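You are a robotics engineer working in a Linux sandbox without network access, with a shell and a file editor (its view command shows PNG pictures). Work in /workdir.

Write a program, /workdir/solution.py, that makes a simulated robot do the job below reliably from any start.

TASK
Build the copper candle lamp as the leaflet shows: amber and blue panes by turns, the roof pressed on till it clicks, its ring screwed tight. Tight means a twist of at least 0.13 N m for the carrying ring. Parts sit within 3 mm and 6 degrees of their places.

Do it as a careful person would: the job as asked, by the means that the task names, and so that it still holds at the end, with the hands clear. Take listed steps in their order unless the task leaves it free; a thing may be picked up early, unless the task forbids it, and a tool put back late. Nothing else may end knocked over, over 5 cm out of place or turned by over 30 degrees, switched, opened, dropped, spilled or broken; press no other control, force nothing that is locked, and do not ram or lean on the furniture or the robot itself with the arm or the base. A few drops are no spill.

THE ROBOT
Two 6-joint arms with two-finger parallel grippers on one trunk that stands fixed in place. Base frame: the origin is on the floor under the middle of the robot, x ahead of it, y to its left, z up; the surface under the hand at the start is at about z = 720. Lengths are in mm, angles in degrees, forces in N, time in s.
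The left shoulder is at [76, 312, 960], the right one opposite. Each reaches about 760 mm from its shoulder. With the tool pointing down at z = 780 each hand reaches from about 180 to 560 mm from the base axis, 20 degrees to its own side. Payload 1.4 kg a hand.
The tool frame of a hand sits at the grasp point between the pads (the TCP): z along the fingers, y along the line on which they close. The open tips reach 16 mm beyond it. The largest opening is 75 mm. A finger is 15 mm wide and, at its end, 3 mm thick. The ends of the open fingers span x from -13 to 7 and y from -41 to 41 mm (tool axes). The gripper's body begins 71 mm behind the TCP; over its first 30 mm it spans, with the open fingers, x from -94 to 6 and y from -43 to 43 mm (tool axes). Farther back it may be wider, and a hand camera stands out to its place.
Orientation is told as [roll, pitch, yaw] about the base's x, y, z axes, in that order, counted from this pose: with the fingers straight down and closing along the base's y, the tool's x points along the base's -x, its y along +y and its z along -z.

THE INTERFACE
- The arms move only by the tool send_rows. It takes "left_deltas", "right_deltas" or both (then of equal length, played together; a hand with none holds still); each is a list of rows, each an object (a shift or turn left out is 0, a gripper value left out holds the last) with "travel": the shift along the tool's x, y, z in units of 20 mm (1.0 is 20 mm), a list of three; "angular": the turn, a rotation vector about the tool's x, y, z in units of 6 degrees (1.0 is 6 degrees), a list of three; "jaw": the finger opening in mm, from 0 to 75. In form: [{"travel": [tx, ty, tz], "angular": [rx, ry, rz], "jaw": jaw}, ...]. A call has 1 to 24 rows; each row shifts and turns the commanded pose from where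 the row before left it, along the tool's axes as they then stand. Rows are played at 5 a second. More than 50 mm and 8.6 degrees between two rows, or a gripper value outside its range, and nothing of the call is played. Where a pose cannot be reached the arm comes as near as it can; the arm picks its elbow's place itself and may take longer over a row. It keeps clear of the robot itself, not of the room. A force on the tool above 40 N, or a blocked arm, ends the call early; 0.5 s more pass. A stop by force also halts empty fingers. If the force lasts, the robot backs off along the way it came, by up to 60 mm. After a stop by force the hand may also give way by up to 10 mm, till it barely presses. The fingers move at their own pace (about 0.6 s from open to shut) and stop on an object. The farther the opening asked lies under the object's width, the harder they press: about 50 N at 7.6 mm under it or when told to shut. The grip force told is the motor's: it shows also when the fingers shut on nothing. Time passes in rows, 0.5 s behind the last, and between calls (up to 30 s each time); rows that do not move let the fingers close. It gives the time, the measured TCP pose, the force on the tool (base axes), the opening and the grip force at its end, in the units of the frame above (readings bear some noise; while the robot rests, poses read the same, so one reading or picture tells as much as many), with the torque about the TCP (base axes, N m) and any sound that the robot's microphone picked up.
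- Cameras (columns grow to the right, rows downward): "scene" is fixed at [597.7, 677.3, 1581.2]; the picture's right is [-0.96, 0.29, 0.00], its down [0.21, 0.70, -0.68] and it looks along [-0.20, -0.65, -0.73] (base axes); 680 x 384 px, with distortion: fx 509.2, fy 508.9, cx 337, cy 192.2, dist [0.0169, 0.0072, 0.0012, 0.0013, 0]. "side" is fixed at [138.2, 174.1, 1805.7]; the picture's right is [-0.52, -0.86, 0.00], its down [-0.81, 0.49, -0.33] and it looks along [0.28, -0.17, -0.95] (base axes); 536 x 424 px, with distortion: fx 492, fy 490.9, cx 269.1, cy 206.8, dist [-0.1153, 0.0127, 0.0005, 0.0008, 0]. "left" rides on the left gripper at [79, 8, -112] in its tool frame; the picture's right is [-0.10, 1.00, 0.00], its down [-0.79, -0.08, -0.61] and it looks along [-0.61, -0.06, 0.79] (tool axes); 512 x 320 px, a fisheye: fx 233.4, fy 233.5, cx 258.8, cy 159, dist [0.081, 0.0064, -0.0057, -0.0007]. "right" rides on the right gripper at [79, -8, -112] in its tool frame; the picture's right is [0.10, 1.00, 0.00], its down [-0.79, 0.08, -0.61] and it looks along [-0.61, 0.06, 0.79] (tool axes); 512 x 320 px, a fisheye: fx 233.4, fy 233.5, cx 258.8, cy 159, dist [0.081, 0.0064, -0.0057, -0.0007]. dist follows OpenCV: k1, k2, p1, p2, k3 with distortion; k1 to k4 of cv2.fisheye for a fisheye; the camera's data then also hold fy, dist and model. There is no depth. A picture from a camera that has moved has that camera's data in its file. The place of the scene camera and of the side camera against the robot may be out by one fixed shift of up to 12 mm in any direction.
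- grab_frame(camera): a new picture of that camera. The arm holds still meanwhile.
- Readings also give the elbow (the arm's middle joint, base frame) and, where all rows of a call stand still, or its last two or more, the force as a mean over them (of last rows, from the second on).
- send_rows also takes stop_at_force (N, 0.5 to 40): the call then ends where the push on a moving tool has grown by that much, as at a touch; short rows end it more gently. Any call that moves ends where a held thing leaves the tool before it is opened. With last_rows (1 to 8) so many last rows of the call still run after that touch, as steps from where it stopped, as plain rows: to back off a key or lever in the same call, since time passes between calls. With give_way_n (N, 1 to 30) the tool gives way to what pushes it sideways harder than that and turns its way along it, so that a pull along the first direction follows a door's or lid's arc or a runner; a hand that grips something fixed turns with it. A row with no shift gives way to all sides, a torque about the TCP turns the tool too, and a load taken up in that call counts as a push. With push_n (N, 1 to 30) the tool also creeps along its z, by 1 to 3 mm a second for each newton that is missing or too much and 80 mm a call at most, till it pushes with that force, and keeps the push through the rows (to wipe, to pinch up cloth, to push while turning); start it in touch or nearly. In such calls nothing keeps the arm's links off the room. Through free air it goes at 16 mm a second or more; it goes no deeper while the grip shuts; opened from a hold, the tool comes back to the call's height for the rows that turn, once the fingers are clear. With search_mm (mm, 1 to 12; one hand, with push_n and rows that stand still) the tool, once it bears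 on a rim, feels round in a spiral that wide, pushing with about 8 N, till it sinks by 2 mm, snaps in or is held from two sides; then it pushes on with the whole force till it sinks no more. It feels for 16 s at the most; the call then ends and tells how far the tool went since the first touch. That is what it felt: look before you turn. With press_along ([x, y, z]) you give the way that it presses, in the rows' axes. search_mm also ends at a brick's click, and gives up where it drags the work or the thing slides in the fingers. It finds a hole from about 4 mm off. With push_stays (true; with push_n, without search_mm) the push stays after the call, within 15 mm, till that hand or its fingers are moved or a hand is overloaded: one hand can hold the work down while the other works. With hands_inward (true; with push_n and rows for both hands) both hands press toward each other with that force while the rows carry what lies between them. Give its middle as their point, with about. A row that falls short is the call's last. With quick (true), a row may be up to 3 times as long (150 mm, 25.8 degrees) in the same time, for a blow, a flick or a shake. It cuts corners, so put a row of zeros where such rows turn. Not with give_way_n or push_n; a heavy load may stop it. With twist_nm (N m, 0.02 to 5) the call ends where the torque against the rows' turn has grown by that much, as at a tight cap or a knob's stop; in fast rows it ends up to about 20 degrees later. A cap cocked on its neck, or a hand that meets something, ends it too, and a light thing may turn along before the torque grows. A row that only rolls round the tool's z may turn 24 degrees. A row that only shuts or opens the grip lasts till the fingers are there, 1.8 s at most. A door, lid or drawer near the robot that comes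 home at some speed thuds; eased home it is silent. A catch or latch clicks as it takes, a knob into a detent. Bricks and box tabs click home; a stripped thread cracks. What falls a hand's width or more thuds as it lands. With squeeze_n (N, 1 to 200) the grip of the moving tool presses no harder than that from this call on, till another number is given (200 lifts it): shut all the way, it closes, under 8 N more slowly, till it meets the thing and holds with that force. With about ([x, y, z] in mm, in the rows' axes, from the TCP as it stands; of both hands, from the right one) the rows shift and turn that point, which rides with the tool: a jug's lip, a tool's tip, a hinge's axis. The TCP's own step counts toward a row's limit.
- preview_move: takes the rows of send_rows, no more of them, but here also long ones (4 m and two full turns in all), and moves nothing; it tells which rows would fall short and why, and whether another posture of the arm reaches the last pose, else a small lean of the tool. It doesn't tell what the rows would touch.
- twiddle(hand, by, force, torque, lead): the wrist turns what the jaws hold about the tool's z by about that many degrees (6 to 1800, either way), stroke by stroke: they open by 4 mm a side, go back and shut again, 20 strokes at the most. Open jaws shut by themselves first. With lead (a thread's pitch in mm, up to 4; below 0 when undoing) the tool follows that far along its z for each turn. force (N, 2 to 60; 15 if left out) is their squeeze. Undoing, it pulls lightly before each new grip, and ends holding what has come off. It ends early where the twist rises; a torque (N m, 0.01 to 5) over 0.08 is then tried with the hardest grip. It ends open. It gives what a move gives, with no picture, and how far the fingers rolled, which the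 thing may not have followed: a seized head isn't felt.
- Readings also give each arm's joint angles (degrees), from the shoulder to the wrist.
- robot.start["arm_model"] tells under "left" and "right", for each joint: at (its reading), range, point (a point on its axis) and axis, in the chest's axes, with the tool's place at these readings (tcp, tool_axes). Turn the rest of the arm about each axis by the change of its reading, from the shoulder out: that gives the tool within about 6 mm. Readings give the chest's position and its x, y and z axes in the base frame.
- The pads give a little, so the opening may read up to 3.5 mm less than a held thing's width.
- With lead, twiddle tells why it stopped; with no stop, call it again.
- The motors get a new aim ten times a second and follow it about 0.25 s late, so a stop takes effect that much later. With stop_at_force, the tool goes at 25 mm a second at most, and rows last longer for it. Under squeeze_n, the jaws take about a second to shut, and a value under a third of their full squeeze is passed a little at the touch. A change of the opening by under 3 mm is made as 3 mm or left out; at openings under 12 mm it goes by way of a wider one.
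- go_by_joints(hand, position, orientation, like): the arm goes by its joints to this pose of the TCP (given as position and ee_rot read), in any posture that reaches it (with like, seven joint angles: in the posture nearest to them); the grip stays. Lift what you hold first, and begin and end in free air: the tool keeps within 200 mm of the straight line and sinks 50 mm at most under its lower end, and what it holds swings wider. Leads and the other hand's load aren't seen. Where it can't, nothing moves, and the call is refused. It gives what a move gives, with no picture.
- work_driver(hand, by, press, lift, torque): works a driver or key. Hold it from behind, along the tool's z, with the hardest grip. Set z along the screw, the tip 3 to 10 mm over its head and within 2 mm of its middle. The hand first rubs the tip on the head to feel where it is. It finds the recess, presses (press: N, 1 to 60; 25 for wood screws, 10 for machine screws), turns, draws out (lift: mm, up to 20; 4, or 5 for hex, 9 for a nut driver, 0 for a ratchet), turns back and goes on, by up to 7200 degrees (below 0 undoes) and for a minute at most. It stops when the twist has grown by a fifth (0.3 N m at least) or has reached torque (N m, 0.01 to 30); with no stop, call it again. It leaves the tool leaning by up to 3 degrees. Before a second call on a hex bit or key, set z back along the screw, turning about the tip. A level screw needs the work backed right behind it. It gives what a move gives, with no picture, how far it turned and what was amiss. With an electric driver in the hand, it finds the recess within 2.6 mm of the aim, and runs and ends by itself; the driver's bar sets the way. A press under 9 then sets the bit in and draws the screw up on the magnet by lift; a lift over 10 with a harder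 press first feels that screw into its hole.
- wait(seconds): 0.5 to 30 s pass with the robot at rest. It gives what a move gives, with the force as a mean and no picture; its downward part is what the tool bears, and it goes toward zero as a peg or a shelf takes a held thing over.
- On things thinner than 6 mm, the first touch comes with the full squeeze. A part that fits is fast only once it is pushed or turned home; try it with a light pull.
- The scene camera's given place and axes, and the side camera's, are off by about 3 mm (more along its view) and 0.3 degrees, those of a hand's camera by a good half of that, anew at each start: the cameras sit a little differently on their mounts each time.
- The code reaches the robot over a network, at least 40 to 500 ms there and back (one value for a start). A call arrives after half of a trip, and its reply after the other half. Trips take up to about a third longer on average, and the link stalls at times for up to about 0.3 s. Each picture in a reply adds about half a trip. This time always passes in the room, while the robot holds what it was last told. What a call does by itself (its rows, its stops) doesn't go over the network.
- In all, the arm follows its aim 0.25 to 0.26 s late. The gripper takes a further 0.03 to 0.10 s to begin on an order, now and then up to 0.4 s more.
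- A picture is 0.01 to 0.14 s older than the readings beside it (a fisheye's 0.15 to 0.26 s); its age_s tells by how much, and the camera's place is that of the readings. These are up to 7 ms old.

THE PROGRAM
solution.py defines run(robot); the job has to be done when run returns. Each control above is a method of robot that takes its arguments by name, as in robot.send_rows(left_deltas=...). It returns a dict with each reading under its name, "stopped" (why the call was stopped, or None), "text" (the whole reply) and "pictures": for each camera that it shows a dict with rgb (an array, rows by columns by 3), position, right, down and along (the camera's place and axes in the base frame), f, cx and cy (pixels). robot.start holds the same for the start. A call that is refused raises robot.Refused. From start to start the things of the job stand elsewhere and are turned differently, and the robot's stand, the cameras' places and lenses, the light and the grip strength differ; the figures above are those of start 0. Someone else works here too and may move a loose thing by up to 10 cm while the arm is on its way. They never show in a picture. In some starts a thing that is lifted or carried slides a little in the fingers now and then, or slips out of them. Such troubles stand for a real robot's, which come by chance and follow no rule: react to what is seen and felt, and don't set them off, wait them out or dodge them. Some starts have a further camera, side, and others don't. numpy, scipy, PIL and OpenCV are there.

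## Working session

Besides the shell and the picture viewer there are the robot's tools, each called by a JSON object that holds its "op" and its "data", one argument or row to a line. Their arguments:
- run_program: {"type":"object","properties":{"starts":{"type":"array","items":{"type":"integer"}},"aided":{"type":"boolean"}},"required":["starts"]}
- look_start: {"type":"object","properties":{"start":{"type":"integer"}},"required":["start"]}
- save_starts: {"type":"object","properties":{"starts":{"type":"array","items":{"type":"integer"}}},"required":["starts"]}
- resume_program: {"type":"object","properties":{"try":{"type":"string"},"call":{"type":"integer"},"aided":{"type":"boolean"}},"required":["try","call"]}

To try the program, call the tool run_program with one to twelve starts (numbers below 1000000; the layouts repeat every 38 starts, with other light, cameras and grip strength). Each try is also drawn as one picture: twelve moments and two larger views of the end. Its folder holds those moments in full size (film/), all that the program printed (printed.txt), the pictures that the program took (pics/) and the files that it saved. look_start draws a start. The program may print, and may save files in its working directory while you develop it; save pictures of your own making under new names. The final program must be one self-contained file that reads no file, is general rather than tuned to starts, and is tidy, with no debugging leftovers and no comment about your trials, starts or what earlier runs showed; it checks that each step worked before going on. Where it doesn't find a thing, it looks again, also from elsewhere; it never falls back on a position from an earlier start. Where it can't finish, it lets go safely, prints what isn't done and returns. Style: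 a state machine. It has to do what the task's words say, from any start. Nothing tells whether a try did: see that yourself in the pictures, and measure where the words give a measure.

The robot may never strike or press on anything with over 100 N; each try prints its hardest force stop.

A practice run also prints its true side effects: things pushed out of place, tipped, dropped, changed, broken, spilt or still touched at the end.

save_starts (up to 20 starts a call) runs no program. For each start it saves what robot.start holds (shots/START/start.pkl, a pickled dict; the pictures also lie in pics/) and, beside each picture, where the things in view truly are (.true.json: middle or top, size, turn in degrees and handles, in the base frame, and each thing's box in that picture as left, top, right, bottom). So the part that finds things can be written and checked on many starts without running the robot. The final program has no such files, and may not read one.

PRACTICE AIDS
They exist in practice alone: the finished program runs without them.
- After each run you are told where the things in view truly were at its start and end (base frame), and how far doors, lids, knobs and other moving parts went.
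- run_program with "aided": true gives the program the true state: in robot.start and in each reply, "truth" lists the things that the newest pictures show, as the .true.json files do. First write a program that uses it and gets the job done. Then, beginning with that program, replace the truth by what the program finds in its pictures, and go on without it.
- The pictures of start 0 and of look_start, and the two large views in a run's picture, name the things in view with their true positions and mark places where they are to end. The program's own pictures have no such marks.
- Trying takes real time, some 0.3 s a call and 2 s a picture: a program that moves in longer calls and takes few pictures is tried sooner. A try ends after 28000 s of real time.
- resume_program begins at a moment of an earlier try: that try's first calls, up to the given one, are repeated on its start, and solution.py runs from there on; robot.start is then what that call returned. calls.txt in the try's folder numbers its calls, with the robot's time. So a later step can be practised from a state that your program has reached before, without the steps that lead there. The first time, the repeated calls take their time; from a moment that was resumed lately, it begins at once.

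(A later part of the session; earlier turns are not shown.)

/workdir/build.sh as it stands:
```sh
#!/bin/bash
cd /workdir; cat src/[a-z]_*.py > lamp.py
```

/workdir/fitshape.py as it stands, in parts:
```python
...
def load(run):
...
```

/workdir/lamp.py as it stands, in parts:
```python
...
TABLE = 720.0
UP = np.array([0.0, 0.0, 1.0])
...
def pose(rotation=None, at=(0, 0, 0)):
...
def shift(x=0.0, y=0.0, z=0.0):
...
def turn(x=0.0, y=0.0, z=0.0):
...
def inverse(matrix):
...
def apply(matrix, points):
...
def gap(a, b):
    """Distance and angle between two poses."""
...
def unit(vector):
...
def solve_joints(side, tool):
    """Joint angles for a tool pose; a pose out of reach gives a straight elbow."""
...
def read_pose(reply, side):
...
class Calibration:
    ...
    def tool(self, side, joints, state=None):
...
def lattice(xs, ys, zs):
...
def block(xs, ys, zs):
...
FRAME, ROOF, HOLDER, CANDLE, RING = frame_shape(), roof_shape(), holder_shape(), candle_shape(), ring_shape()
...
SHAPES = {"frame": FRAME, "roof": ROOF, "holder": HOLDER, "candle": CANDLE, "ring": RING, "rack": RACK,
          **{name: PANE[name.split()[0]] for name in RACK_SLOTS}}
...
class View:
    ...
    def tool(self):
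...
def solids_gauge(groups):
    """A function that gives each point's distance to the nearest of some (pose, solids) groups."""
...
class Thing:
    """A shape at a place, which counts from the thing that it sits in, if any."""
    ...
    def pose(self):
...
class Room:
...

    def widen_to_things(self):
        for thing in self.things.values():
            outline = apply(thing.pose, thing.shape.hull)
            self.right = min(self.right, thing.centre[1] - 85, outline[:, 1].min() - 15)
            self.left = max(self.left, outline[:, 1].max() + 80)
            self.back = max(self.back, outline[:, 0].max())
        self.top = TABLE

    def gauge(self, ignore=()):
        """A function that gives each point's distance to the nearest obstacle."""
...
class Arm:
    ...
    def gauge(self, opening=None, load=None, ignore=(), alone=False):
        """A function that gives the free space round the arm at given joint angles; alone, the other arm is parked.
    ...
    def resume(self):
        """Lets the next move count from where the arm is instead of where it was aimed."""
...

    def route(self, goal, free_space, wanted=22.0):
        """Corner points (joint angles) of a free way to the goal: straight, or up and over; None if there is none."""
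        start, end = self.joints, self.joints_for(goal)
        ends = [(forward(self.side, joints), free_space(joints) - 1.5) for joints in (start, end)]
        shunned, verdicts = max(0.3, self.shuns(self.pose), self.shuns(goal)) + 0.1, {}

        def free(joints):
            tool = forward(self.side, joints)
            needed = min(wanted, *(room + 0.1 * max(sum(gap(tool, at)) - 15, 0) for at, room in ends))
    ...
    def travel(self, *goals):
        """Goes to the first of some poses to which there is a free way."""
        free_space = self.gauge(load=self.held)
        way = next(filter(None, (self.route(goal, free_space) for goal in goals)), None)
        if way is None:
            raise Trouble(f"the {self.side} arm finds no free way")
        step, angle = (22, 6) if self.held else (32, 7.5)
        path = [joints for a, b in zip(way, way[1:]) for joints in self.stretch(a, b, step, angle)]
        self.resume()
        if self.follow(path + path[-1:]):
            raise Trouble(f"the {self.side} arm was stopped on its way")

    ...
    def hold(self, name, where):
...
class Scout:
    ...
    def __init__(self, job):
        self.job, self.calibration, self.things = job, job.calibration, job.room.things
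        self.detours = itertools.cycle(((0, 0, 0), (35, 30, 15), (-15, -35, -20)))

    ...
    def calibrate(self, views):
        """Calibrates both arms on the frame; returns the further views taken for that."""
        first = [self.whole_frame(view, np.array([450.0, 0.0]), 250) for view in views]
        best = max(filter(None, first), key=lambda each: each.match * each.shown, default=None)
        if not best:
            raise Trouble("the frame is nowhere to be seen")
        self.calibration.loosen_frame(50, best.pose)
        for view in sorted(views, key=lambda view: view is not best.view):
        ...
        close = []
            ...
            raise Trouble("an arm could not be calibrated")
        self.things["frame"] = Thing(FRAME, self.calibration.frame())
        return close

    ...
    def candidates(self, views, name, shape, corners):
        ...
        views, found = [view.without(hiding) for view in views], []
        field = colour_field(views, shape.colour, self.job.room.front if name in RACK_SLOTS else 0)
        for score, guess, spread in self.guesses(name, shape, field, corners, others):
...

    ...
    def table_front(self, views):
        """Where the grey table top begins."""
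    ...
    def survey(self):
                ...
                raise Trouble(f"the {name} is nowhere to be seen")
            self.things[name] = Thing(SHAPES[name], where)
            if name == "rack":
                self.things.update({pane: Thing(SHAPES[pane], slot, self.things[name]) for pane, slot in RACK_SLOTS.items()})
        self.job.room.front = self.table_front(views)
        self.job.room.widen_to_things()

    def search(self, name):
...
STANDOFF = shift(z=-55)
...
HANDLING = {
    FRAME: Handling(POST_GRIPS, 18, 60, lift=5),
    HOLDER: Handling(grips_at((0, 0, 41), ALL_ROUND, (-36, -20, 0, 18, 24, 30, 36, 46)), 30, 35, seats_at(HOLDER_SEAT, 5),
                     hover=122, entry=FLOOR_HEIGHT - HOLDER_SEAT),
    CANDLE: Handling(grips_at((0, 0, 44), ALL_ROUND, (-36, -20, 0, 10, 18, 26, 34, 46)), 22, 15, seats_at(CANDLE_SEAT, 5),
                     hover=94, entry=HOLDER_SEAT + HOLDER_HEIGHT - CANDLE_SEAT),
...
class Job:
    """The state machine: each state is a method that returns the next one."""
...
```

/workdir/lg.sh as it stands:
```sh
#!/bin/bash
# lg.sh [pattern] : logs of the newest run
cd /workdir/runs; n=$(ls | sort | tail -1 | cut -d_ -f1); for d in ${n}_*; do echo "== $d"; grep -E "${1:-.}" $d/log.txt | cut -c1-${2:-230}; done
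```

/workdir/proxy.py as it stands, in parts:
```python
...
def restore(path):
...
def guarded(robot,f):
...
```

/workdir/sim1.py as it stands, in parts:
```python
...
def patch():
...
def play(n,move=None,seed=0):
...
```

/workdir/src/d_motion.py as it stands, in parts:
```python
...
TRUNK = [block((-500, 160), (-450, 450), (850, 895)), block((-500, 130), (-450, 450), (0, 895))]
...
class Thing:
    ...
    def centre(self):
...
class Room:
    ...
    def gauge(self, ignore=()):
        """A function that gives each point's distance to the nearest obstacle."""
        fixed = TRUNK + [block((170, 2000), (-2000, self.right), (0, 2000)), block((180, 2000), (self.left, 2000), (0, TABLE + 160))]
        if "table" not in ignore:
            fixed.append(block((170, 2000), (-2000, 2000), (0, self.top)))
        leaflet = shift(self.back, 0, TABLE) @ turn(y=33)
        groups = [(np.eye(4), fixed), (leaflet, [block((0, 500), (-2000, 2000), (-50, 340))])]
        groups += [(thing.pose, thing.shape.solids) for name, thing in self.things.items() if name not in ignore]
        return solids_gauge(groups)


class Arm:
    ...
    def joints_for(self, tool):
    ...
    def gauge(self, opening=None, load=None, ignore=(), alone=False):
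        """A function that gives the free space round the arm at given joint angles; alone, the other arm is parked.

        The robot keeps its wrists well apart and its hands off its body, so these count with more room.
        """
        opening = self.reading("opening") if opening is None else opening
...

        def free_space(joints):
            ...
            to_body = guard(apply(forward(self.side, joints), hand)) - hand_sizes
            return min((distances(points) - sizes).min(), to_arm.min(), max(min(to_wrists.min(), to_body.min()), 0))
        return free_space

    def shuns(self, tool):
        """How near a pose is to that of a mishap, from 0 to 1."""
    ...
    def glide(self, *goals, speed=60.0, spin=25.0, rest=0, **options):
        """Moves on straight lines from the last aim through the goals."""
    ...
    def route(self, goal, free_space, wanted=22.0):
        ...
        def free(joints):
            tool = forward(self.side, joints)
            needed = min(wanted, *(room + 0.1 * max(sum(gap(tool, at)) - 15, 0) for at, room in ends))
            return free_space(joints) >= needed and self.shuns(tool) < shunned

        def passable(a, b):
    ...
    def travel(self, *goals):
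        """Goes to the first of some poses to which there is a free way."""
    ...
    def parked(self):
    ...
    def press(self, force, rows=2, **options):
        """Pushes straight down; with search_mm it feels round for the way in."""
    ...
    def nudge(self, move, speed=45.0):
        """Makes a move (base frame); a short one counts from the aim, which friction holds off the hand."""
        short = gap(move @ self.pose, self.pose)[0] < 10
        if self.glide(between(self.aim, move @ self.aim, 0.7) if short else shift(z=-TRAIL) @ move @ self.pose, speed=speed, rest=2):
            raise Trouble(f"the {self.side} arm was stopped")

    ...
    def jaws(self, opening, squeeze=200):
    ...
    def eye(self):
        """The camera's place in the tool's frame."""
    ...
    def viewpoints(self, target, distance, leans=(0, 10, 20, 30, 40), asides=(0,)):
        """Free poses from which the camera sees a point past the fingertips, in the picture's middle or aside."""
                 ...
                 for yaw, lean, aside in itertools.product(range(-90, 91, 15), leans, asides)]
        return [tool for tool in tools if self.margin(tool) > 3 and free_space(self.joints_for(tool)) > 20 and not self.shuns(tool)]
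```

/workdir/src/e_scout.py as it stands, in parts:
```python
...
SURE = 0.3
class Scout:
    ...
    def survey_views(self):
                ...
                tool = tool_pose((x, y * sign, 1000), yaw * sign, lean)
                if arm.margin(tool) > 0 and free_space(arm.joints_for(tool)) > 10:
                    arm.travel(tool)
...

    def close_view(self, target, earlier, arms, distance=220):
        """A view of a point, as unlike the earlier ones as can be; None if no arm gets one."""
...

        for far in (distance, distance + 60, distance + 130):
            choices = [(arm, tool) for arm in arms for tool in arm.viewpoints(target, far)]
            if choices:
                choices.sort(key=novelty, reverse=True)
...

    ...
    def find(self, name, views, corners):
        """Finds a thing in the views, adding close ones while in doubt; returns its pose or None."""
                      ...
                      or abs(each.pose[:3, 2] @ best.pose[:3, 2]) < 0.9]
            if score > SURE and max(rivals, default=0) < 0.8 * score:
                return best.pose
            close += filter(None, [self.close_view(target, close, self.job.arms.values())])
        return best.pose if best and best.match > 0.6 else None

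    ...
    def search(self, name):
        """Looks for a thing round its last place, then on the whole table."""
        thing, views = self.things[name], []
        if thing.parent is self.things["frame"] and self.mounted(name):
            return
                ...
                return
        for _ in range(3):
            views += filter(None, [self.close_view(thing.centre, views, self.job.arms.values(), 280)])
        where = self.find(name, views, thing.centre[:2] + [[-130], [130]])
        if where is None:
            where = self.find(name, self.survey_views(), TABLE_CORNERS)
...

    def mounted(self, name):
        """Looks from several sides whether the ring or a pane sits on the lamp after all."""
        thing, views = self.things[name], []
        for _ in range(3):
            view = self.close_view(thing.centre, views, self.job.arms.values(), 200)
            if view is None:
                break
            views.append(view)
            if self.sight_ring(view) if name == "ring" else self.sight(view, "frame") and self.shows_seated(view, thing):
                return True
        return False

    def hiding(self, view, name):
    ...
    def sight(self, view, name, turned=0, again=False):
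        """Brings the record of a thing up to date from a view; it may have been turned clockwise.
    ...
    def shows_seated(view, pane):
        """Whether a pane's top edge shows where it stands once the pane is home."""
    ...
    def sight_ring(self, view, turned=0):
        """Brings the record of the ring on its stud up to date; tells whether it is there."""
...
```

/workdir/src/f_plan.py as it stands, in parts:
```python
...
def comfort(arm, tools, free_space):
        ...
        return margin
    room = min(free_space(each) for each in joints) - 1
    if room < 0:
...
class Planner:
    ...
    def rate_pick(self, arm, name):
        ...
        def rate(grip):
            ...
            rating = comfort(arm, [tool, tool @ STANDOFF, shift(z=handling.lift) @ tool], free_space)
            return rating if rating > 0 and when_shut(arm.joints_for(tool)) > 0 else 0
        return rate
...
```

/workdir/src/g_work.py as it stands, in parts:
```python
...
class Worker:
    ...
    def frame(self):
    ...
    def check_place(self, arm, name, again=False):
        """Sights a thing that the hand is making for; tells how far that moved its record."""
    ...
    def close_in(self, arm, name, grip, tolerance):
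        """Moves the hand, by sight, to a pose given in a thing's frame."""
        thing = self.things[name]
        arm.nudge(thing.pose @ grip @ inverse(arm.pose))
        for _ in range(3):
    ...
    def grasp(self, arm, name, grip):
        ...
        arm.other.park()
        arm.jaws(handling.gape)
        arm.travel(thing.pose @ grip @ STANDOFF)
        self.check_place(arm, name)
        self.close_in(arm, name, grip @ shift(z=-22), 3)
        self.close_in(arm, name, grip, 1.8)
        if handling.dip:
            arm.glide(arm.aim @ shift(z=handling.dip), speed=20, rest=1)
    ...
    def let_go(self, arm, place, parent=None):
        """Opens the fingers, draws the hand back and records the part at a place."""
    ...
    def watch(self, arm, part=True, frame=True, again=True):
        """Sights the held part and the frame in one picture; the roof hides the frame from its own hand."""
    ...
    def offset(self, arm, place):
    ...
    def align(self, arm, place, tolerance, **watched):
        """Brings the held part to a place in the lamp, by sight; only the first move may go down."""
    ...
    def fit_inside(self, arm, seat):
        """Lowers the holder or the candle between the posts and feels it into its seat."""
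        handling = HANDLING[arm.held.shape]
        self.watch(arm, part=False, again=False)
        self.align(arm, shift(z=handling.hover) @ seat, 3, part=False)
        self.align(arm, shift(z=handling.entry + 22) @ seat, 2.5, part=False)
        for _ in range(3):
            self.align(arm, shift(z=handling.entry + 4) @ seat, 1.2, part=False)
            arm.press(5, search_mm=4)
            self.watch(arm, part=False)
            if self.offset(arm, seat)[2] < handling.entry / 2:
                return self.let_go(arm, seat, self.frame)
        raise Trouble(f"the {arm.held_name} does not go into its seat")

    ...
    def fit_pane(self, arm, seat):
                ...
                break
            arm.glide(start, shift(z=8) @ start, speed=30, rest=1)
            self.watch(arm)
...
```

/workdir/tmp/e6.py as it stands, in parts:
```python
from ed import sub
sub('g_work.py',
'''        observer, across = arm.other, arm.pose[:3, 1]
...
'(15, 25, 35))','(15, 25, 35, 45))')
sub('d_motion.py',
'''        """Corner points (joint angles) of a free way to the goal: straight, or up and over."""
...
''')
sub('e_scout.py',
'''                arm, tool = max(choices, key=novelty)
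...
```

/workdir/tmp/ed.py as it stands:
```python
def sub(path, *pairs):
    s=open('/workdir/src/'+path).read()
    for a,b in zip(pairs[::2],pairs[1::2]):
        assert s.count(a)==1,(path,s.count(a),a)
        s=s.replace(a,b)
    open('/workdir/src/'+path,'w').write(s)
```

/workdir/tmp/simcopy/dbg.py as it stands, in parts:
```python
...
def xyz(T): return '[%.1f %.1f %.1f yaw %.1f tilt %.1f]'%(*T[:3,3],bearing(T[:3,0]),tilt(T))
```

```bash
cd /workdir/tmp && cat > e1.py <<'E'
from ed import sub
sub('g_work.py','''        """Lowers the holder or the candle between the posts and feels it into its seat."""
        handling = HANDLING[arm.held.shape]
        self.watch(arm, part=False, again=False)
        self.align(arm, shift(z=handling.hover) @ seat, 3, part=False)
        self.align(arm, shift(z=handling.entry + 22) @ seat, 2.5, part=False)
        for _ in range(3):
            self.align(arm, shift(z=handling.entry + 4) @ seat, 1.2, part=False)
            arm.press(5, search_mm=4)
            self.watch(arm, part=False)
            if self.offset(arm, seat)[2] < handling.entry / 2:
                return self.let_go(arm, seat, self.frame)
''','''        """Lowers the holder or the candle between the posts and feels it into its seat, if need be nearer or farther."""
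        handling = HANDLING[arm.held.shape]
        self.watch(arm, part=False, again=False)
        self.align(arm, shift(z=handling.hover) @ seat, 3, part=False)
        to_camera = unit((inverse(self.frame.pose) @ arm.pose)[:3, 0] * [1, 1, 0])
        for nearer in (0, 2.2, -2, 0):
            for height, tolerance in ((22, 2.5), (6, 1.2)):
                self.align(arm, shift(*nearer * to_camera + (handling.entry + height) * UP) @ seat, tolerance, part=False)
            arm.press(5, search_mm=3)
            self.watch(arm, part=False)
            if np.all(np.abs(self.offset(arm, seat)) < [8, 8, handling.entry / 2]):
                return self.let_go(arm, seat, self.frame)
''',
'''arm.glide(start, shift(z=8) @ start, speed=30, rest=1)''','''arm.glide(start, shift(z=18) @ start, speed=30, rest=1)''',
'''        arm.jaws(handling.gape)
        arm.travel(thing.pose @ grip @ STANDOFF)
        self.check_place(arm, name)
''','''        arm.jaws(handling.gape)
        if thing.askew:
            self.scout.look_over(arm, name)
        arm.travel(thing.pose @ grip @ STANDOFF)
        self.check_place(arm, name, again=thing.askew)
''')
sub('d_motion.py','''        """Makes a move (base frame); a short one counts from the aim, which friction holds off the hand."""
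        short = gap(move @ self.pose, self.pose)[0] < 10
''','''        """Makes a move (base frame); a short one counts from the aim, which friction holds a little off the hand."""
        short = max(gap(move @ self.pose, self.pose)[0], gap(self.aim, self.pose)[0]) < 10
''')
sub('e_scout.py','''            if score > SURE and max(rivals, default=0) < 0.8 * score:
                return best.pose
''','''            if score > SURE and best.match > 0.5 and max(rivals, default=0) < 0.8 * score:
                return best.pose
''','''return best.pose if best and best.match > 0.6 else None''','''return best.pose if best and best.match > 0.5 else None''',
'''    def mounted(self, name):
        """Looks from several sides whether the ring or a pane sits on the lamp after all."""
        thing, views = self.things[name], []
        for _ in range(3):
            view = self.close_view(thing.centre, views, self.job.arms.values(), 200)
            if view is None:
                break
            views.append(view)
            if self.sight_ring(view) if name == "ring" else self.sight(view, "frame") and self.shows_seated(view, thing):
                return True
        return False
''','''    def views_round(self, name, arms, distance, count=3):
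        """Takes close views of a thing from several sides, one by one."""
        views = []
        while len(views) < count and (view := self.close_view(self.things[name].centre, views, arms, distance)):
            views.append(view)
            yield view

    def mounted(self, name):
        """Looks whether the ring or a pane sits on the lamp after all."""
        return any(self.sight_ring(view) if name == "ring" else self.sight(view, "frame") and self.shows_seated(view, self.things[name])
                   for view in self.views_round(name, self.job.arms.values(), 200))

    def look_over(self, arm, name):
        """Has an arm's own camera sight a thing that may be hidden from it as the hand closes in."""
        for view in self.views_round(name, [arm], 200, 4):
            if self.sight(view, name, again=True).shown > 0.6:
                return
''',
'''        thing, views = self.things[name], []
        if thing.parent is self.things["frame"] and self.mounted(name):''','''        thing = self.things[name]
        if thing.parent is self.things["frame"] and self.mounted(name):''',
'''        for _ in range(3):
            views += filter(None, [self.close_view(thing.centre, views, self.job.arms.values(), 280)])
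        where = self.find(name, views, thing.centre[:2] + [[-130], [130]])
''','''        where = self.find(name, list(self.views_round(name, self.job.arms.values(), 280)), thing.centre[:2] + [[-130], [130]])
''',
'''        for far in (distance, distance + 60, distance + 130):
            choices = [(arm, tool) for arm in arms for tool in arm.viewpoints(target, far)]
''','''        for asides, far in itertools.product(((0,), (-0.5, 0.5)), (distance, distance + 60, distance + 130)):
            choices = [(arm, tool) for arm in arms for tool in arm.viewpoints(target, far, asides=asides)]
''')
E
python3 e1.py && cd .. && ./build.sh && python3 -c "import lamp" && python3 --version && ls runs/038_start64/*.pkl runs/035_start55/*.pkl | xargs -n1 basename | tr '\n' ' '; grep -rn "restore(" tmp/*.py *.py | head -5
```

```text
Python 3.13.15
log.pkl snap_choose104.pkl snap_choose127.pkl snap_choose152.pkl snap_choose167.pkl snap_choose199.pkl snap_choose43.pkl snap_choose68.pkl snap_choose82.pkl snap_put_in115.pkl snap_put_in138.pkl snap_put_in180.pkl snap_put_in209.pkl snap_recover243.pkl snap_recover300.pkl snap_recover355.pkl snap_recover412.pkl snap_recover470.pkl snap_recover525.pkl snap_recover57.pkl snap_recover72.pkl tiles.pkl log.pkl snap_choose127.pkl snap_choose139.pkl snap_choose167.pkl snap_choose196.pkl snap_choose221.pkl snap_choose241.pkl snap_choose254.pkl snap_choose267.pkl snap_choose280.pkl snap_choose293.pkl snap_choose44.pkl snap_choose69.pkl snap_put_in150.pkl snap_put_in181.pkl snap_put_in57.pkl snap_put_in81.pkl snap_recover211.pkl snap_recover224.pkl snap_recover244.pkl snap_recover257.pkl snap_recover270.pkl snap_recover283.pkl tiles.pkl proxy.py:43:def restore(path):
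t21.py:3:j,seat=restore('/workdir/runs/014_start0/snap_roof.pkl')
t22.py:3:j,seat=restore('runs/014_start0/snap_roof.pkl'); F=j.things['frame'].pose
t22.py:13:    j,_=restore(run+'/snap_survey.pkl'); T=j.things['roof'].pose; T=shift(z=720-T[2,3])@shift(*T[:3,3])@turn(z=bearing(T[:3,0])); c=[]
t24.py:2:job,_=restore('runs/018_start0/snap_roofed.pkl'); log=pickle.load(open('runs/018_start0/log.pkl','rb'))
```

```bash
cd /workdir/tmp && cat > e2.py <<'E'
from ed import sub
sub('d_motion.py','''    def widen_to_things(self):
        for thing in self.things.values():
            outline = apply(thing.pose, thing.shape.hull)
            self.right = min(self.right, thing.centre[1] - 85, outline[:, 1].min() - 15)
            self.left = max(self.left, outline[:, 1].max() + 80)
            self.back = max(self.back, outline[:, 0].max())
        self.top = TABLE
''','''    def add(self, name, thing):
        """Records a thing; the table is free round it."""
        self.things[name], outline = thing, apply(thing.pose, thing.shape.hull)
        self.right = min(self.right, thing.centre[1] - 85, outline[:, 1].min() - 15)
        self.left = max(self.left, outline[:, 1].max() + 80)
        self.back = max(self.back, outline[:, 0].max())
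''')
sub('e_scout.py','''        self.things["frame"] = Thing(FRAME, self.calibration.frame())
''','''        self.room.add("frame", Thing(FRAME, self.calibration.frame()))
''','''            self.things[name] = Thing(SHAPES[name], where)
''','''            self.room.add(name, Thing(SHAPES[name], where))
''','''        self.job.room.front = self.table_front(views)
        self.job.room.widen_to_things()
''','''        self.room.front, self.room.top = self.table_front(views), TABLE
''','''self.job.room.front if name''','''self.room.front if name''',
'''self.job, self.calibration, self.things = job, job.calibration, job.room.things''','''self.job, self.calibration, self.room, self.things = job, job.calibration, job.room, job.room.things''')
E
python3 e2.py; cd ..; grep -n "widen_to_things" *.py src/*.py | grep -v "^lamp.py"; ./build.sh
cat > dev_resume.py <<'E'
import sys; sys.path.insert(0,'/workdir')
from proxy import *
def main(p):
    path,*stop=open('/workdir/resume.txt').read().split()
    job,name=restore('/workdir/runs/'+path)
    job.__dict__.setdefault('snug',False); job.scout.room=job.room
    first=getattr(job,name)
    job.survey=lambda: (job.__dict__.pop('survey'), first())[1]
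    if stop:
        n=len(job.left)-int(stop[0]); g=Job.choose
        Job.choose=lambda j: j.withdraw if len(j.left)<=n else g(j)
    job.run()
def run(robot): guarded(robot,main)
E
cp dev_resume.py solution.py; echo "038_start64/snap_recover211.pkl 1" > resume.txt
```

```text
sim1.py:55:        j.room.front=front; j.room.widen_to_things()
t51.py:7:    j.room.front=front; j.room.widen_to_things()
```

{"op": "resume_program", "data": {
  "try": "038_start64",
  "call": 211
}}

```text
start 64: the program ran to its end; ended at 430 s after 60 calls; force stops 0; side effects: none; picture: runs/039_start64/film.png
truly, at the start (base frame, mm): copper frame middle [506.0, 14.0, 780.0], turned -84.0 degrees; candle holder middle [321.0, -2.0, 743.0], turned -9.0 degrees; short candle middle [320.0, 118.0, 750.0], turned -141.0 degrees; amber pane middle [462.0, 277.0, 777.0], turned -109.0 degrees; blue pane middle [433.0, 196.0, 777.0], turned -109.0 degrees; amber pane middle [481.0, 179.0, 777.0], turned -109.0 degrees; blue pane middle [509.0, 260.0, 777.0], turned -109.0 degrees; amber pane middle [556.0, 244.0, 777.0], turned -109.0 degrees; blue pane middle [528.0, 163.0, 777.0], turned -109.0 degrees; copper roof middle [477.0, -313.0, 765.0], turned 157.0 degrees; carrying ring middle [484.0, -126.0, 728.0], turned 177.0 degrees; pane rack middle [495.0, 220.0, 732.0], turned -109.0 degrees; button peg middle [390.0, 490.0, 748.0], turned 180.0 degrees; cedar rail middle [495.0, 490.0, 801.0], turned -90.0 degrees; button peg middle [440.0, 490.0, 748.0], turned 180.0 degrees; rail rack middle [475.0, 490.0, 733.0], turned -90.0 degrees
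truly, at the end (base frame, mm): copper frame middle [370.0, 66.0, 780.0], turned -64.0 degrees; candle holder middle [356.0, 60.0, 754.0], turned -58.0 degrees; short candle middle [329.0, 48.0, 780.0], turned 178.0 degrees; amber pane middle [326.0, 96.0, 789.0], turned -124.0 degrees; blue pane middle [433.0, 196.0, 777.0], turned -109.0 degrees; amber pane middle [366.0, 12.0, 789.0], turned 176.0 degrees; blue pane middle [509.0, 260.0, 777.0], turned -109.0 degrees; amber pane middle [589.0, 171.0, 736.0], turned -99.0 degrees; blue pane middle [525.0, 164.0, 777.0], turned -109.0 degrees; copper roof middle [477.0, -313.0, 765.0], turned 157.0 degrees; carrying ring middle [484.0, -126.0, 728.0], turned 177.0 degrees; button peg middle [390.0, 490.0, 748.0], turned 180.0 degrees; button peg middle [440.0, 490.0, 748.0], turned 180.0 degrees; cedar rail middle [495.0, 490.0, 801.0], turned -90.0 degrees; rail rack middle [475.0, 490.0, 733.0], turned -90.0 degrees; pane rack middle [495.0, 220.0, 732.0], turned -109.0 degrees
```

```bash
cd /workdir && sed -i 's/j.room.front=front; j.room.widen_to_things()/j.room.front=front; j.room.top=TABLE; [j.room.add(k,v) for k,v in list(j.things.items())]/' sim1.py t51.py; ./lg.sh "." 170; python3 tiles.py 039 4 200-280 pane
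```

```text
== 039_start64
[211] STATE recover ['amber pane 1'] amber pane 1 left 0.40 meet=False spot=None t=330
[213]   jaws left 28 -> 29.0 N 0.0
[215]   jaws right 51 -> 50.6 N 0.1
[221] cand amber pane 1 3 [(0.29, 0.29, 501, 153, 0), (0.15, 0.55, 533, 153, 134), (0.09, 0.18, 580, 215, 0)]
[223] cand amber pane 1 4 [(0.19, 0.29, 501, 153, 0), (0.15, 0.67, 689, 178, 80), (0.11, 0.18, 580, 215, 0)]
[225] cand amber pane 1 5 [(0.22, 0.79, 687, 173, 75), (0.21, 0.29, 501, 153, 0), (0.11, 0.18, 580, 215, 0)]
[227] cand amber pane 1 6 [(0.21, 0.93, 582, 217, 108), (0.21, 0.29, 501, 153, 0), (0.09, 0.45, 697, 173, 89)]
[229] STATE choose ['amber pane 1'] amber pane 1 left 0.40 meet=False spot=None t=367
[229] STATE pick ['amber pane 1'] amber pane 1 left 0.32 meet=True spot=None t=367
[230]   jaws left 66 -> 65.9 N 0.1
[232]   see amber pane 1 0.88/0.65 [583.3 217.6 748.6 yaw -22.7 tilt 107.8] 
[234]   see amber pane 1 0.00/0.00 [583.3 217.6 748.6 yaw -22.7 tilt 107.8] 
[236]   see amber pane 1 0.00/0.00 [583.3 217.6 748.6 yaw -22.7 tilt 107.8] 
[238]   see amber pane 1 0.00/0.00 [583.3 217.6 748.6 yaw -22.7 tilt 107.8] 
[240]   jaws left 0 -> 52.3 N 15.4
[242]   see held amber pane 1 0.90/0.90 ('grip', array([-14.6,  -1.1,  32.7]), 'tilt 108.2') 
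[242] STATE hand_over ['amber pane 1'] amber pane 1 left 0.32 meet=True spot=None t=382
[243]   jaws right 66 -> 65.5 N 0.1
[244]   STOP stopped in row 5 (left hand): the held thing left the tool; the commanded pose is now the measured one
[244] Setback: the amber pane 1 has slipped out of the fingers
[244] STATE recover ['amber pane 1'] amber pane 1 left 0.32 meet=True spot=None t=386
[246]   jaws left 22 -> 22.7 N 0.0
[248]   jaws right 75 -> 74.5 N 0.0
[255] cand amber pane 1 3 [(0.45, 0.8, 565, 142, 103), (0.17, 0.64, 554, 122, 90), (0.12, 0.59, 646, 126, 90)]
[255] STATE choose ['amber pane 1'] amber pane 1 left 0.32 meet=True spot=None t=405
[255] Setback: no hand can put the amber pane 1 in
[255] STATE recover ['amber pane 1'] none t=405
[257]   jaws left 35 -> 34.6 N 0.0
[259]   jaws right 75 -> 74.5 N 0.0
[259] STATE choose ['amber pane 1'] none t=412
[259] Setback: no hand can put the amber pane 1 in
[259] STATE recover ['amber pane 1'] none t=412
[261]   jaws left 47 -> 46.6 N 0.1
[263]   jaws right 75 -> 74.5 N 0.0
[263] STATE choose ['amber pane 1'] none t=417
[263] Setback: no hand can put the amber pane 1 in
[263] STATE recover ['amber pane 1'] none t=417
[265]   jaws left 59 -> 58.6 N 0.1
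[266]   jaws right 75 -> 74.5 N 0.1
[266] STATE choose ['amber pane 1'] none t=420
[266] Setback: no hand can put the amber pane 1 in
[266] STATE recover ['amber pane 1'] none t=420
[268]   jaws left 71 -> 70.6 N 0.0
[269]   jaws right 75 -> 74.5 N 0.0
[269] STATE choose ['amber pane 1'] none t=424
[269] Setback: no hand can put the amber pane 1 in
[269] STATE withdraw ['amber pane 1'] none t=424
[270]   jaws left 75 -> 74.5 N 0.1
[271]   STOP stopped in row 15 (left hand): the arm was blocked; the commanded pose is now the measured one
[271] Setback: the left arm was stopped on its way
[271] STATE report ['amber pane 1'] none t=430
[271] Not done: the amber pane 1 is not put in; the blue pane 1 is not put in; the blue pane 2 is not put in; the blue pane 3 is not put in; the roof is not put in; the r
(506, 1320, 3)
```

View /workdir/runs/039_start64/film.png

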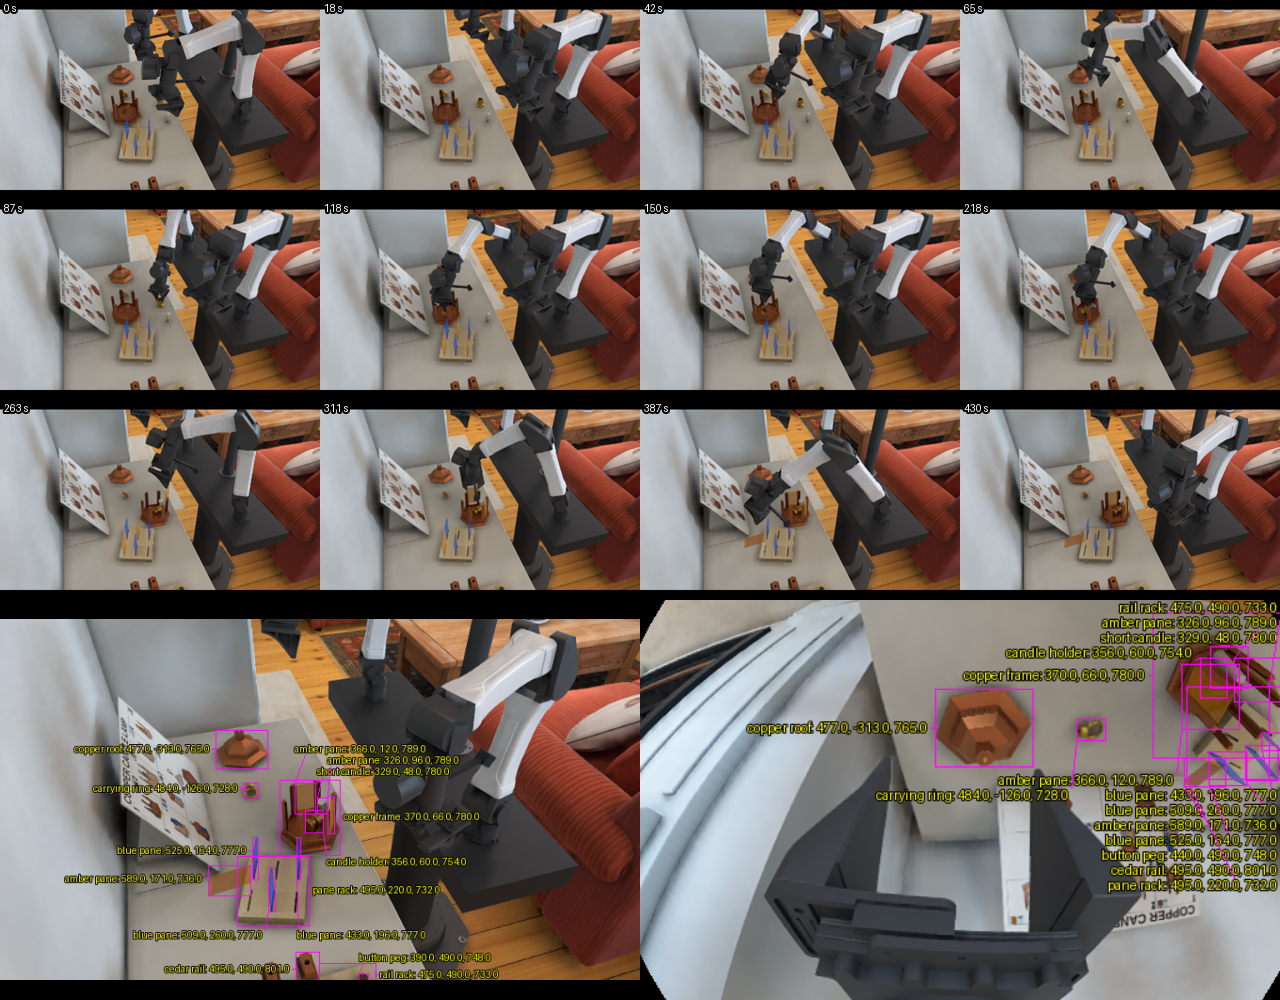

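```bash
cd /workdir && sed -n 1,75p src/b_shapes.py | grep -n "class Shape" -A22; grep -n "def pane_shape" -A14 src/b_shapes.py; python3 - <<'E'
import pickle
log=pickle.load(open('/workdir/runs/039_start64/log.pkl','rb'))
for n in (240,241,243,244,245,246,247,256,260,264,268,270,271):
    name,k,o=log[n-211]
    if name=='send_rows':
        s='left'
        print(n,[x for x in k if 'deltas' in x],len(k.get('left_deltas',[])),o[s+'_position'],o[s+'_ee_rot'],o[s+'_force'],o[s+'_joint angles'],o.get('heard'), 'R',o['right_position'])
print(log[271-211][2]['text'][:300])
E
```

```text
175:def pane_shape(colour):
176-    half = PANE_WIDTH / 2
177-    sheet = lattice((-1.5, 1.5), (-half, half), (0, PANE_HEIGHT))
178-    lying = shift(z=1.5) @ turn(y=90)
179-    core = [lattice((0,), (-23, 0, 23), (4, 26, 49, 72, 94))]
180-    halo = [lattice((0,), (-31, 31), (4, 26, 49, 72, 94)), lattice((0,), (-23, 0, 23), (-5, 103))]
181-    shape = Shape(colour, [sheet], [block((-1.5, 1.5), (-half, half), (0, PANE_HEIGHT))], [(lying, 180)], core, halo)
182-    shape.hull = lattice((0,), np.linspace(-half, half, 5), np.linspace(0, PANE_HEIGHT, 6))
183-    return shape
184-
185-
186-FRAME, ROOF, HOLDER, CANDLE, RING = frame_shape(), roof_shape(), holder_shape(), candle_shape(), ring_shape()
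187-ROOFED_FRAME = Shape(copper, FRAME.pieces + [piece + ROOF_SEAT * UP for piece in ROOF.pieces],
188-                     np.vstack([FRAME.solids, ROOF.solids + np.eye(7)[2] * ROOF_SEAT]), FRAME.rests,
189-                     [FRAME.core, ROOF.core + ROOF_SEAT * UP], [disc(92, 0, 18), ROOF.halo + ROOF_SEAT * UP])
240 ['left_deltas'] 1 [579.4, 236.0, 750.2] [-2.8, -22.6, -19.1] [0.3, 0.2, 0.7] [5.6, 59.1, 0.0, 69.5, 29.9, 82.1, -12.6] None R [301.4, -336.6, 1033.6]
241 ['left_deltas'] 5 [579.1, 236.1, 792.3] [-2.8, -22.4, -19.1] [-0.5, -0.1, -1.1] [5.6, 55.1, 0.0, 67.0, 36.6, 82.1, -12.6] None R [301.4, -336.6, 1033.6]
243 ['right_deltas'] 0 [579.2, 236.1, 792.5] [-2.8, -22.5, -19.2] [0.2, -0.3, -1.1] [5.6, 55.1, 0.0, 67.0, 36.6, 82.1, -12.6] None R [301.4, -336.5, 1033.6]
244 ['left_deltas'] 15 [563.4, 158.1, 818.9] [1.8, -30.8, -41.5] [0.3, -0.2, -1.1] [13.8, 45.8, 0.0, 80.1, 25.5, 78.0, -24.1] None R [301.4, -336.5, 1033.6]
246 ['left_deltas'] 1 [563.0, 157.6, 818.5] [1.8, -30.7, -41.5] [0.8, -1.2, -0.3] [13.9, 45.8, 0.0, 80.1, 25.5, 78.0, -24.0] None R [301.4, -336.5, 1033.6]
247 ['left_deltas'] 5 [563.1, 157.7, 856.5] [1.8, -30.7, -41.6] [-0.2, 1.3, -1.4] [13.9, 42.9, 0.0, 76.1, 32.4, 78.0, -24.1] None R [301.4, -336.5, 1033.6]
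268 ['left_deltas'] 1 [558.5, 226.2, 899.3] [-7.5, -29.4, -72.4] [4.5, -0.5, -0.6] [3.0, 65.3, 0.0, 22.8, 88.7, 59.9, -70.6] None R [301.4, -336.5, 1033.5]
270 ['left_deltas'] 1 [560.9, 226.2, 899.2] [-6.2, -29.8, -73.1] [-5.8, -0.3, -1.6] [3.0, 62.8, 0.0, 27.7, 85.1, 59.9, -70.6] None R [301.4, -336.4, 1033.5]
271 ['left_deltas'] 15 [262.9, 371.1, 1027.7] [-1.5, -3.2, 19.3] [-1.7, -0.9, -1.0] [-20.4, -4.8, 0.0, 97.9, 83.8, 88.4, -1.0] None R [301.4, -336.4, 1033.5]
clock: 430.1
left_position: [262.9, 371.1, 1027.7]
left_ee_rot: [-1.5, -3.2, 19.3]
left_force: [-1.7, -0.9, -1.0]
left_ft_torque: [0.03, 0.0, 0.02]
left_opening: 74.5
left_grasp_force: 0.1
left_joint angles: [-20.4, -4.8, 0.0, 97.9, 83.8, 88.4, -1.0]
left_elbow: [58.0, 298.9, 1222.9]
right_position:
```

```bash
cd /workdir && cat > t70.py <<'E'
from proxy import *
job,_=restore('runs/039_start64/snap_choose229.pkl'); log=pickle.load(open('runs/039_start64/log.pkl','rb'))
arm=job.arms['left']; job.reply=log[241-211][2]
th=job.things.pop('amber pane 1'); job.reply=log[240-211][2]
where=shift(583.3,217.6,748.6)@pose(th.pose[:3,:3]) if False else th.pose
arm.hold('amber pane 1',where); print(apply(arm.held.place,arm.held.shape.centre))
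job.reply=log[241-211][2]; T=read_pose(job.reply,'left')
for i,row in enumerate([None]+log[244-211][1]['left_deltas'][:7]):
    if row: T=T@pose(Rotation.from_rotvec(np.array(row['angular'])*6,degrees=True).as_matrix(),np.array(row['travel'])*20)
    j=solve_joints('left',T); tool=job.calibration.tool('left',j)
    pts=apply(tool@arm.held.place,lattice((0,),np.linspace(-26.5,26.5,15),np.linspace(0,98,25)))
    print(i,T[:3,3].round(),{k:round(solids_gauge([(v.pose,v.shape.solids)])(pts).min(),1) for k,v in job.things.items() if 'blue' in k or k=='rack'},round(arm.gauge(53,arm.held)(j),1))
E
python3 t70.py
```

```text
[-13.67   1.7   30.5 ]
0 [579. 236. 792.] {'rack': np.float64(41.3), 'blue pane 1': np.float64(37.2), 'blue pane 2': np.float64(50.0), 'blue pane 3': np.float64(107.0)} -32.6
1 [577. 218. 798.] {'rack': np.float64(48.7), 'blue pane 1': np.float64(20.6), 'blue pane 2': np.float64(53.7), 'blue pane 3': np.float64(104.9)} -25.9
2 [575. 200. 804.] {'rack': np.float64(55.3), 'blue pane 1': np.float64(5.8), 'blue pane 2': np.float64(58.7), 'blue pane 3': np.float64(104.7)} -17.7
3 [571. 182. 810.] {'rack': np.float64(61.7), 'blue pane 1': np.float64(5.7), 'blue pane 2': np.float64(65.2), 'blue pane 3': np.float64(105.7)} -8.1
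4 [566. 164. 816.] {'rack': np.float64(67.8), 'blue pane 1': np.float64(6.0), 'blue pane 2': np.float64(73.1), 'blue pane 3': np.float64(106.0)} 2.8
5 [561. 146. 822.] {'rack': np.float64(73.8), 'blue pane 1': np.float64(5.6), 'blue pane 2': np.float64(82.4), 'blue pane 3': np.float64(105.6)} 5.6
6 [554. 128. 828.] {'rack': np.float64(80.1), 'blue pane 1': np.float64(9.3), 'blue pane 2': np.float64(93.7), 'blue pane 3': np.float64(105.0)} 10.6
7 [547. 111. 834.] {'rack': np.float64(88.9), 'blue pane 1': np.float64(19.6), 'blue pane 2': np.float64(107.1), 'blue pane 3': np.float64(106.4)} 20.2
```

```bash
cd /workdir && grep -n "\.gauge(" src/*.py | cut -c1-170; sed -n 1,200p sim1.py | head -90
```

```text
src/d_motion.py:154:        distances, guard, other = self.job.room.gauge(ignore), solids_gauge([(np.eye(4), BODY_GUARD)]), self.other
src/d_motion.py:271:        free_space = self.gauge(load=self.held)
src/d_motion.py:356:        free_space, line = self.gauge(load=self.held), bearing(target - SHOULDER[self.side])
src/e_scout.py:30:            sign, free_space = np.sign(SHOULDER[arm.side][1]), arm.gauge(load=arm.held)
src/f_plan.py:105:        free_space, when_shut = (arm.gauge(opening, ignore=(name,), alone=True) for opening in (handling.gape, handling.width - 4))
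src/f_plan.py:117:        free_space, known = arm.gauge(handling.width + 8, ignore=(name,), alone=True), {}
src/f_plan.py:171:        distances = self.room.gauge()
src/f_plan.py:229:            free_space = arm.gauge(handling.gape, ignore=("ring",), alone=True)
src/f_plan.py:247:        room = self.room.gauge(ignore=("table", *ignore))(spots + 10 * UP) - np.ptp(shape.hull, axis=0)[:2].max() / 2
src/f_plan.py:252:        shape, grip, free_space = arm.held.shape, inverse(arm.held.place), arm.gauge(arm.reading("opening") + 10)
src/f_plan.py:296:        free_space = {arm: arm.gauge(HANDLING[FRAME].gape, ignore=inside, alone=True) for arm in self.arms}
"""whole job on a kinematic stand-in with perfect sight: tests plans and routes offline"""
import sys,time,builtins
from dbg import *
from sim0 import Fake
from lay import layout
class Refused(Exception): pass
Fake.Refused=Refused
Fake.wait=lambda s,seconds: dict(s.o)
def truth_things(n):
    D=layout(n); T={}
    def std(name):
        t=D[name][0]; return shift(*t['centre'][:2],TABLE)@turn(z=t['yaw'])
    T['frame']=std('copper frame'); T['roof']=std('copper roof'); T['holder']=std('candle holder'); T['candle']=std('short candle')
    t=D['carrying ring'][0]
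    if t['tilt']>45:
        r=turn(z=t['yaw'])@RING.rests[0][0]; T['ring']=shift(*(np.array(t['centre'])-apply(r,RING.centre))[:2],TABLE)@r
    else: T['ring']=std('carrying ring')
    P={c:np.array([t['centre'][:2] for t in D[c+' pane']]) for c in ('amber','blue')}
    mid=np.vstack(list(P.values())).mean(0); best=None
    for yaw in (90,-90):
        R=shift(*mid,TABLE)@turn(z=D['blue pane'][0]['yaw']+yaw)
        e=sum(np.linalg.norm(P[k.split()[0]]-(R@s)[:2,3],axis=1).min() for k,s in RACK_SLOTS.items())
        if best is None or e<best[0]: best=(e,R)
    T['rack']=best[1]
    front=np.min([t['centre'][:2] for t in D['button peg']],0)[0]-129 if 'button peg' in D else 300
    return T,front,best[0]
def patch():
    Arm.look=lambda a: None
    Scout.sight=lambda s,v,name,turned=0,again=False: None
    Scout.sight_held=lambda *a,**k: type('S',(),{'match':1})
    Scout.shows_seated=staticmethod(lambda *a,**k: True)
    def ros(s,v,guess,turned=0):
        p=inverse(s.things['frame'].pose)@guess; return shift(z=min(p[2,3],197))@turn(z=bearing(p[:3,0]))
    Scout.ring_on_stud=ros
    def close_on(a,h): a.jaws(h.width); return True
    Arm.close_on=close_on
    def press(a,force,rows=2,**k):
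        h=HANDLING[a.held.shape]; z=(inverse(a.job.things['frame'].pose)@a.held.pose)[2,3]
        a.glide(shift(z=h.seats[0][2,3]+1-z)@a.aim)
    Arm.press=press
    pr=Worker.press_roof
    def press_roof(w,arm,grip): w.sounds.add(CLICK); L.print('press%s%.0f'%(arm.side[0].upper(),180-tilt(grip))); pr(w,arm,grip)
    Worker.press_roof=press_roof
    tr=Worker.turn_ring
    def turn_ring(w,arm,h,angle):
        tr(w,arm,h,angle); w.total=getattr(w,'total',0)+angle; return w.total>1000,w.total>1100
    Worker.turn_ring=turn_ring
def play(n,move=None,seed=0):
    f=Fake(n); j=Job(f); T,front,err=truth_things(n); out=[]
    rng=np.random.default_rng(seed)
    def survey(s=None):
        for a in j.arms.values(): a.park()
        for k,v in T.items(): j.things[k]=Thing(SHAPES[k],v)
        j.things.update({p:Thing(SHAPES[p],s,j.things['rack']) for p,s in RACK_SLOTS.items()})
        j.room.front=front; j.room.top=TABLE; [j.room.add(k,v) for k,v in list(j.things.items())]
        if move: move(j,rng)
    j.scout.survey=survey
    L.print=lambda *a: out.append('!'+' '.join(map(str,a)))
    for nm in ('slide_frame','move_part','pick','screw'):
        def wrapper(nm=nm,g=getattr(j,nm)):
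            p=j.plan
            if nm=='screw': j.n=getattr(j,'n',0)+1
            else: out.append('%s%s%s%.2f%s'%({'pick':'','slide_frame':'SLIDE:','move_part':'MOVE:'}[nm],p.name[0]+p.name[-1],p.arm.side[0].upper(),p.rating,'*' if p.meeting else ''))
            return g()
        setattr(j,nm,wrapper)
    t=time.time(); j.run()
    builtins.print(n,'err%.0f'%err if err>12 else '',' '.join(out),'strokes',getattr(j,'n',0),'rows',f.rows,'%.0fs'%(time.time()-t),flush=True)
    return j
if __name__=='__main__':
    patch()
    for n in (map(int,sys.argv[1:]) if sys.argv[1:] else range(38)): play(n)
```

```bash
cd /workdir/tmp && cat > e3.py <<'E'
from ed import sub
sub('d_motion.py','''        """A function that gives each point's distance to the nearest obstacle."""
        fixed = TRUNK + [block((170, 2000), (-2000, self.right), (0, 2000)), block((180, 2000), (self.left, 2000), (0, TABLE + 160))]
        if "table" not in ignore:
            fixed.append(block((170, 2000), (-2000, 2000), (0, self.top)))
        leaflet = shift(self.back, 0, TABLE) @ turn(y=33)
        groups = [(np.eye(4), fixed), (leaflet, [block((0, 500), (-2000, 2000), (-50, 340))])]
        groups += [(thing.pose, thing.shape.solids) for name, thing in self.things.items() if name not in ignore]
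        return solids_gauge(groups)
''','''        """A function that gives each point's distances to the nearest bound and to the nearest thing."""
        sides = [block((170, 2000), (-2000, self.right), (0, 2000)), block((180, 2000), (self.left, 2000), (0, TABLE + 160))]
        table = [] if "table" in ignore else [block((170, 2000), (-2000, 2000), (0, self.top))]
        leaflet = shift(self.back, 0, TABLE) @ turn(y=33), [block((0, 500), (-2000, 2000), (-50, 340))]
        things = [(thing.pose, thing.shape.solids) for name, thing in self.things.items() if name not in ignore]
        gauges = solids_gauge([(np.eye(4), sides + table), leaflet]), solids_gauge([(np.eye(4), TRUNK), *things])
        return lambda points: np.array([distances(points) for distances in gauges])
''','''        """A function that gives the free space round the arm at given joint angles; alone, the other arm is parked.

        The robot keeps its wrists well apart and its hands off its body, so these count with more room.
''','''        """A function that gives the free space to the bounds, the things and the robot at given joint angles.

        Alone, the other arm is parked. The robot keeps its wrists well apart and its hands off its body, so these count with more room.
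''','''            return min((distances(points) - sizes).min(), to_arm.min(), max(min(to_wrists.min(), to_body.min()), 0))
''','''            return np.r_[(distances(points) - sizes).min(1), min(to_arm.min(), max(min(to_wrists.min(), to_body.min()), 0))]
''','''            needed = min(wanted, *(room + 0.1 * max(sum(gap(tool, at)) - 15, 0) for at, room in ends))
            return free_space(joints) >= needed and self.shuns(tool) < shunned
''','''            needed = np.min([room + 0.1 * max(sum(gap(tool, at)) - 15, 0) for at, room in ends], axis=0)
            return np.all(free_space(joints) >= np.minimum(needed, wanted)) and self.shuns(tool) < shunned
''','''free_space(self.joints_for(tool)) > 20''','''free_space(self.joints_for(tool)).min() > 20''')
sub('e_scout.py','free_space(arm.joints_for(tool)) > 10','free_space(arm.joints_for(tool)).min() > 10')
sub('f_plan.py','room = min(free_space(each) for each in joints) - 1','room = np.min([free_space(each) for each in joints]) - 1',
'when_shut(arm.joints_for(tool)) > 0','when_shut(arm.joints_for(tool)).min() > 0',
'''(spots + 10 * UP) - np.ptp(shape.hull''','''(spots + 10 * UP).min(0) - np.ptp(shape.hull''')
E
python3 e3.py; cd ..; ./build.sh; (timeout 560 python3 sim1.py $(seq 0 2 37) > tmp/s1a.txt 2>&1 &) ; timeout 560 python3 sim1.py $(seq 1 2 37) > tmp/s1b.txt 2>&1; sleep 5; cat tmp/s1a.txt tmp/s1b.txt | wc -l;  cat tmp/s1a.txt tmp/s1b.txt | grep -v "!The lamp is built" | cut -c1-250;  cat tmp/s1a.txt tmp/s1b.txt | grep "Setback" | cut -c1-300
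```

```text
36
16  hrR0.49 ceR1.00 a2L0.34 a1L0.34 a3L0.34 b3L0.36 b1L0.36 b2L0.36 rfR1.00 !pressL10 rgR0.15* !Setback: the right arm finds no free way !The lamp is built. strokes 12 rows 1881 22s
24  hrR0.49 ceL1.00 SLIDE:feR0.40 a2L0.40 a3L0.45 a1L0.45 b1L0.47 b2L0.47 b3L0.47 rfR1.00 !pressL10 rgR0.65* !Setback: the left arm can't reach along its line !The lamp is built. strokes 13 rows 1964 21s
```

```bash
cd /workdir && sleep 20; cat tmp/s1a.txt tmp/s1b.txt | wc -l; cat > t71.py <<'E'
from sim1 import *
import traceback
patch()
g=Arm.travel
def travel(a,*goals):
    try: g(a,*goals)
    except Trouble:
        fs=a.gauge(load=a.held); builtins.print([f.name for f in traceback.extract_stack()][-4:],fs(a.joints).round(),fs(a.joints_for(goals[0])).round(),xyz(a.pose),xyz(goals[0])); raise
Arm.travel=travel
play(16)
E
python3 t71.py
```

```text
37
['put_in', 'carry', 'park', 'travel'] [30. 94.  4.] [ 22. 162.  91.] [330.8 -55.9 976.7 yaw -178.8 tilt 116.5] [290.0 -255.0 1030.0 yaw -168.9 tilt 170.0]
16  hrR0.49 ceR1.00 a2L0.34 a1L0.34 a3L0.34 b3L0.36 b1L0.36 b2L0.36 rfR1.00 !pressL10 rgR0.15* !Setback: the right arm finds no free way !The lamp is built. strokes 12 rows 1881 22s
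```

```bash
cd /workdir/tmp && cat > e4.py <<'E'
from ed import sub
sub('d_motion.py','def route(self, goal, free_space, wanted=22.0):','def route(self, goal, free_space, wanted):',
'''(self.route(goal, free_space) for goal in goals)''','''(self.route(goal, free_space, wanted) for wanted in (22, 10) for goal in goals)''')
E
python3 e4.py; cd ..; ./build.sh; python3 sim1.py 16 36 37; cp dev_full.py solution.py; cp lamp.py tmp/lamp_040.py
```

```text
16  hrR0.49 ceR1.00 a2L0.34 a1L0.34 a3L0.34 b3L0.36 b1L0.36 b2L0.36 rfR1.00 !pressL10 rgR0.15* !The lamp is built. strokes 12 rows 1850 21s
36  hrL0.49 ceR1.00 SLIDE:feL0.40 a2L0.40 a1L0.48 a3L0.48 b3L0.50 b2L0.50 b1L0.50 rfR1.00 !pressL10 rgR0.67* !The lamp is built. strokes 12 rows 1880 20s
37  hrL0.49 ceL0.99 SLIDE:feL0.40 a2L0.40 a3L0.49 a1L0.49 b3L0.51 b2L0.51 b1L0.51 rfR1.00 !pressL10 rgR0.60* !The lamp is built. strokes 12 rows 1784 19s
```

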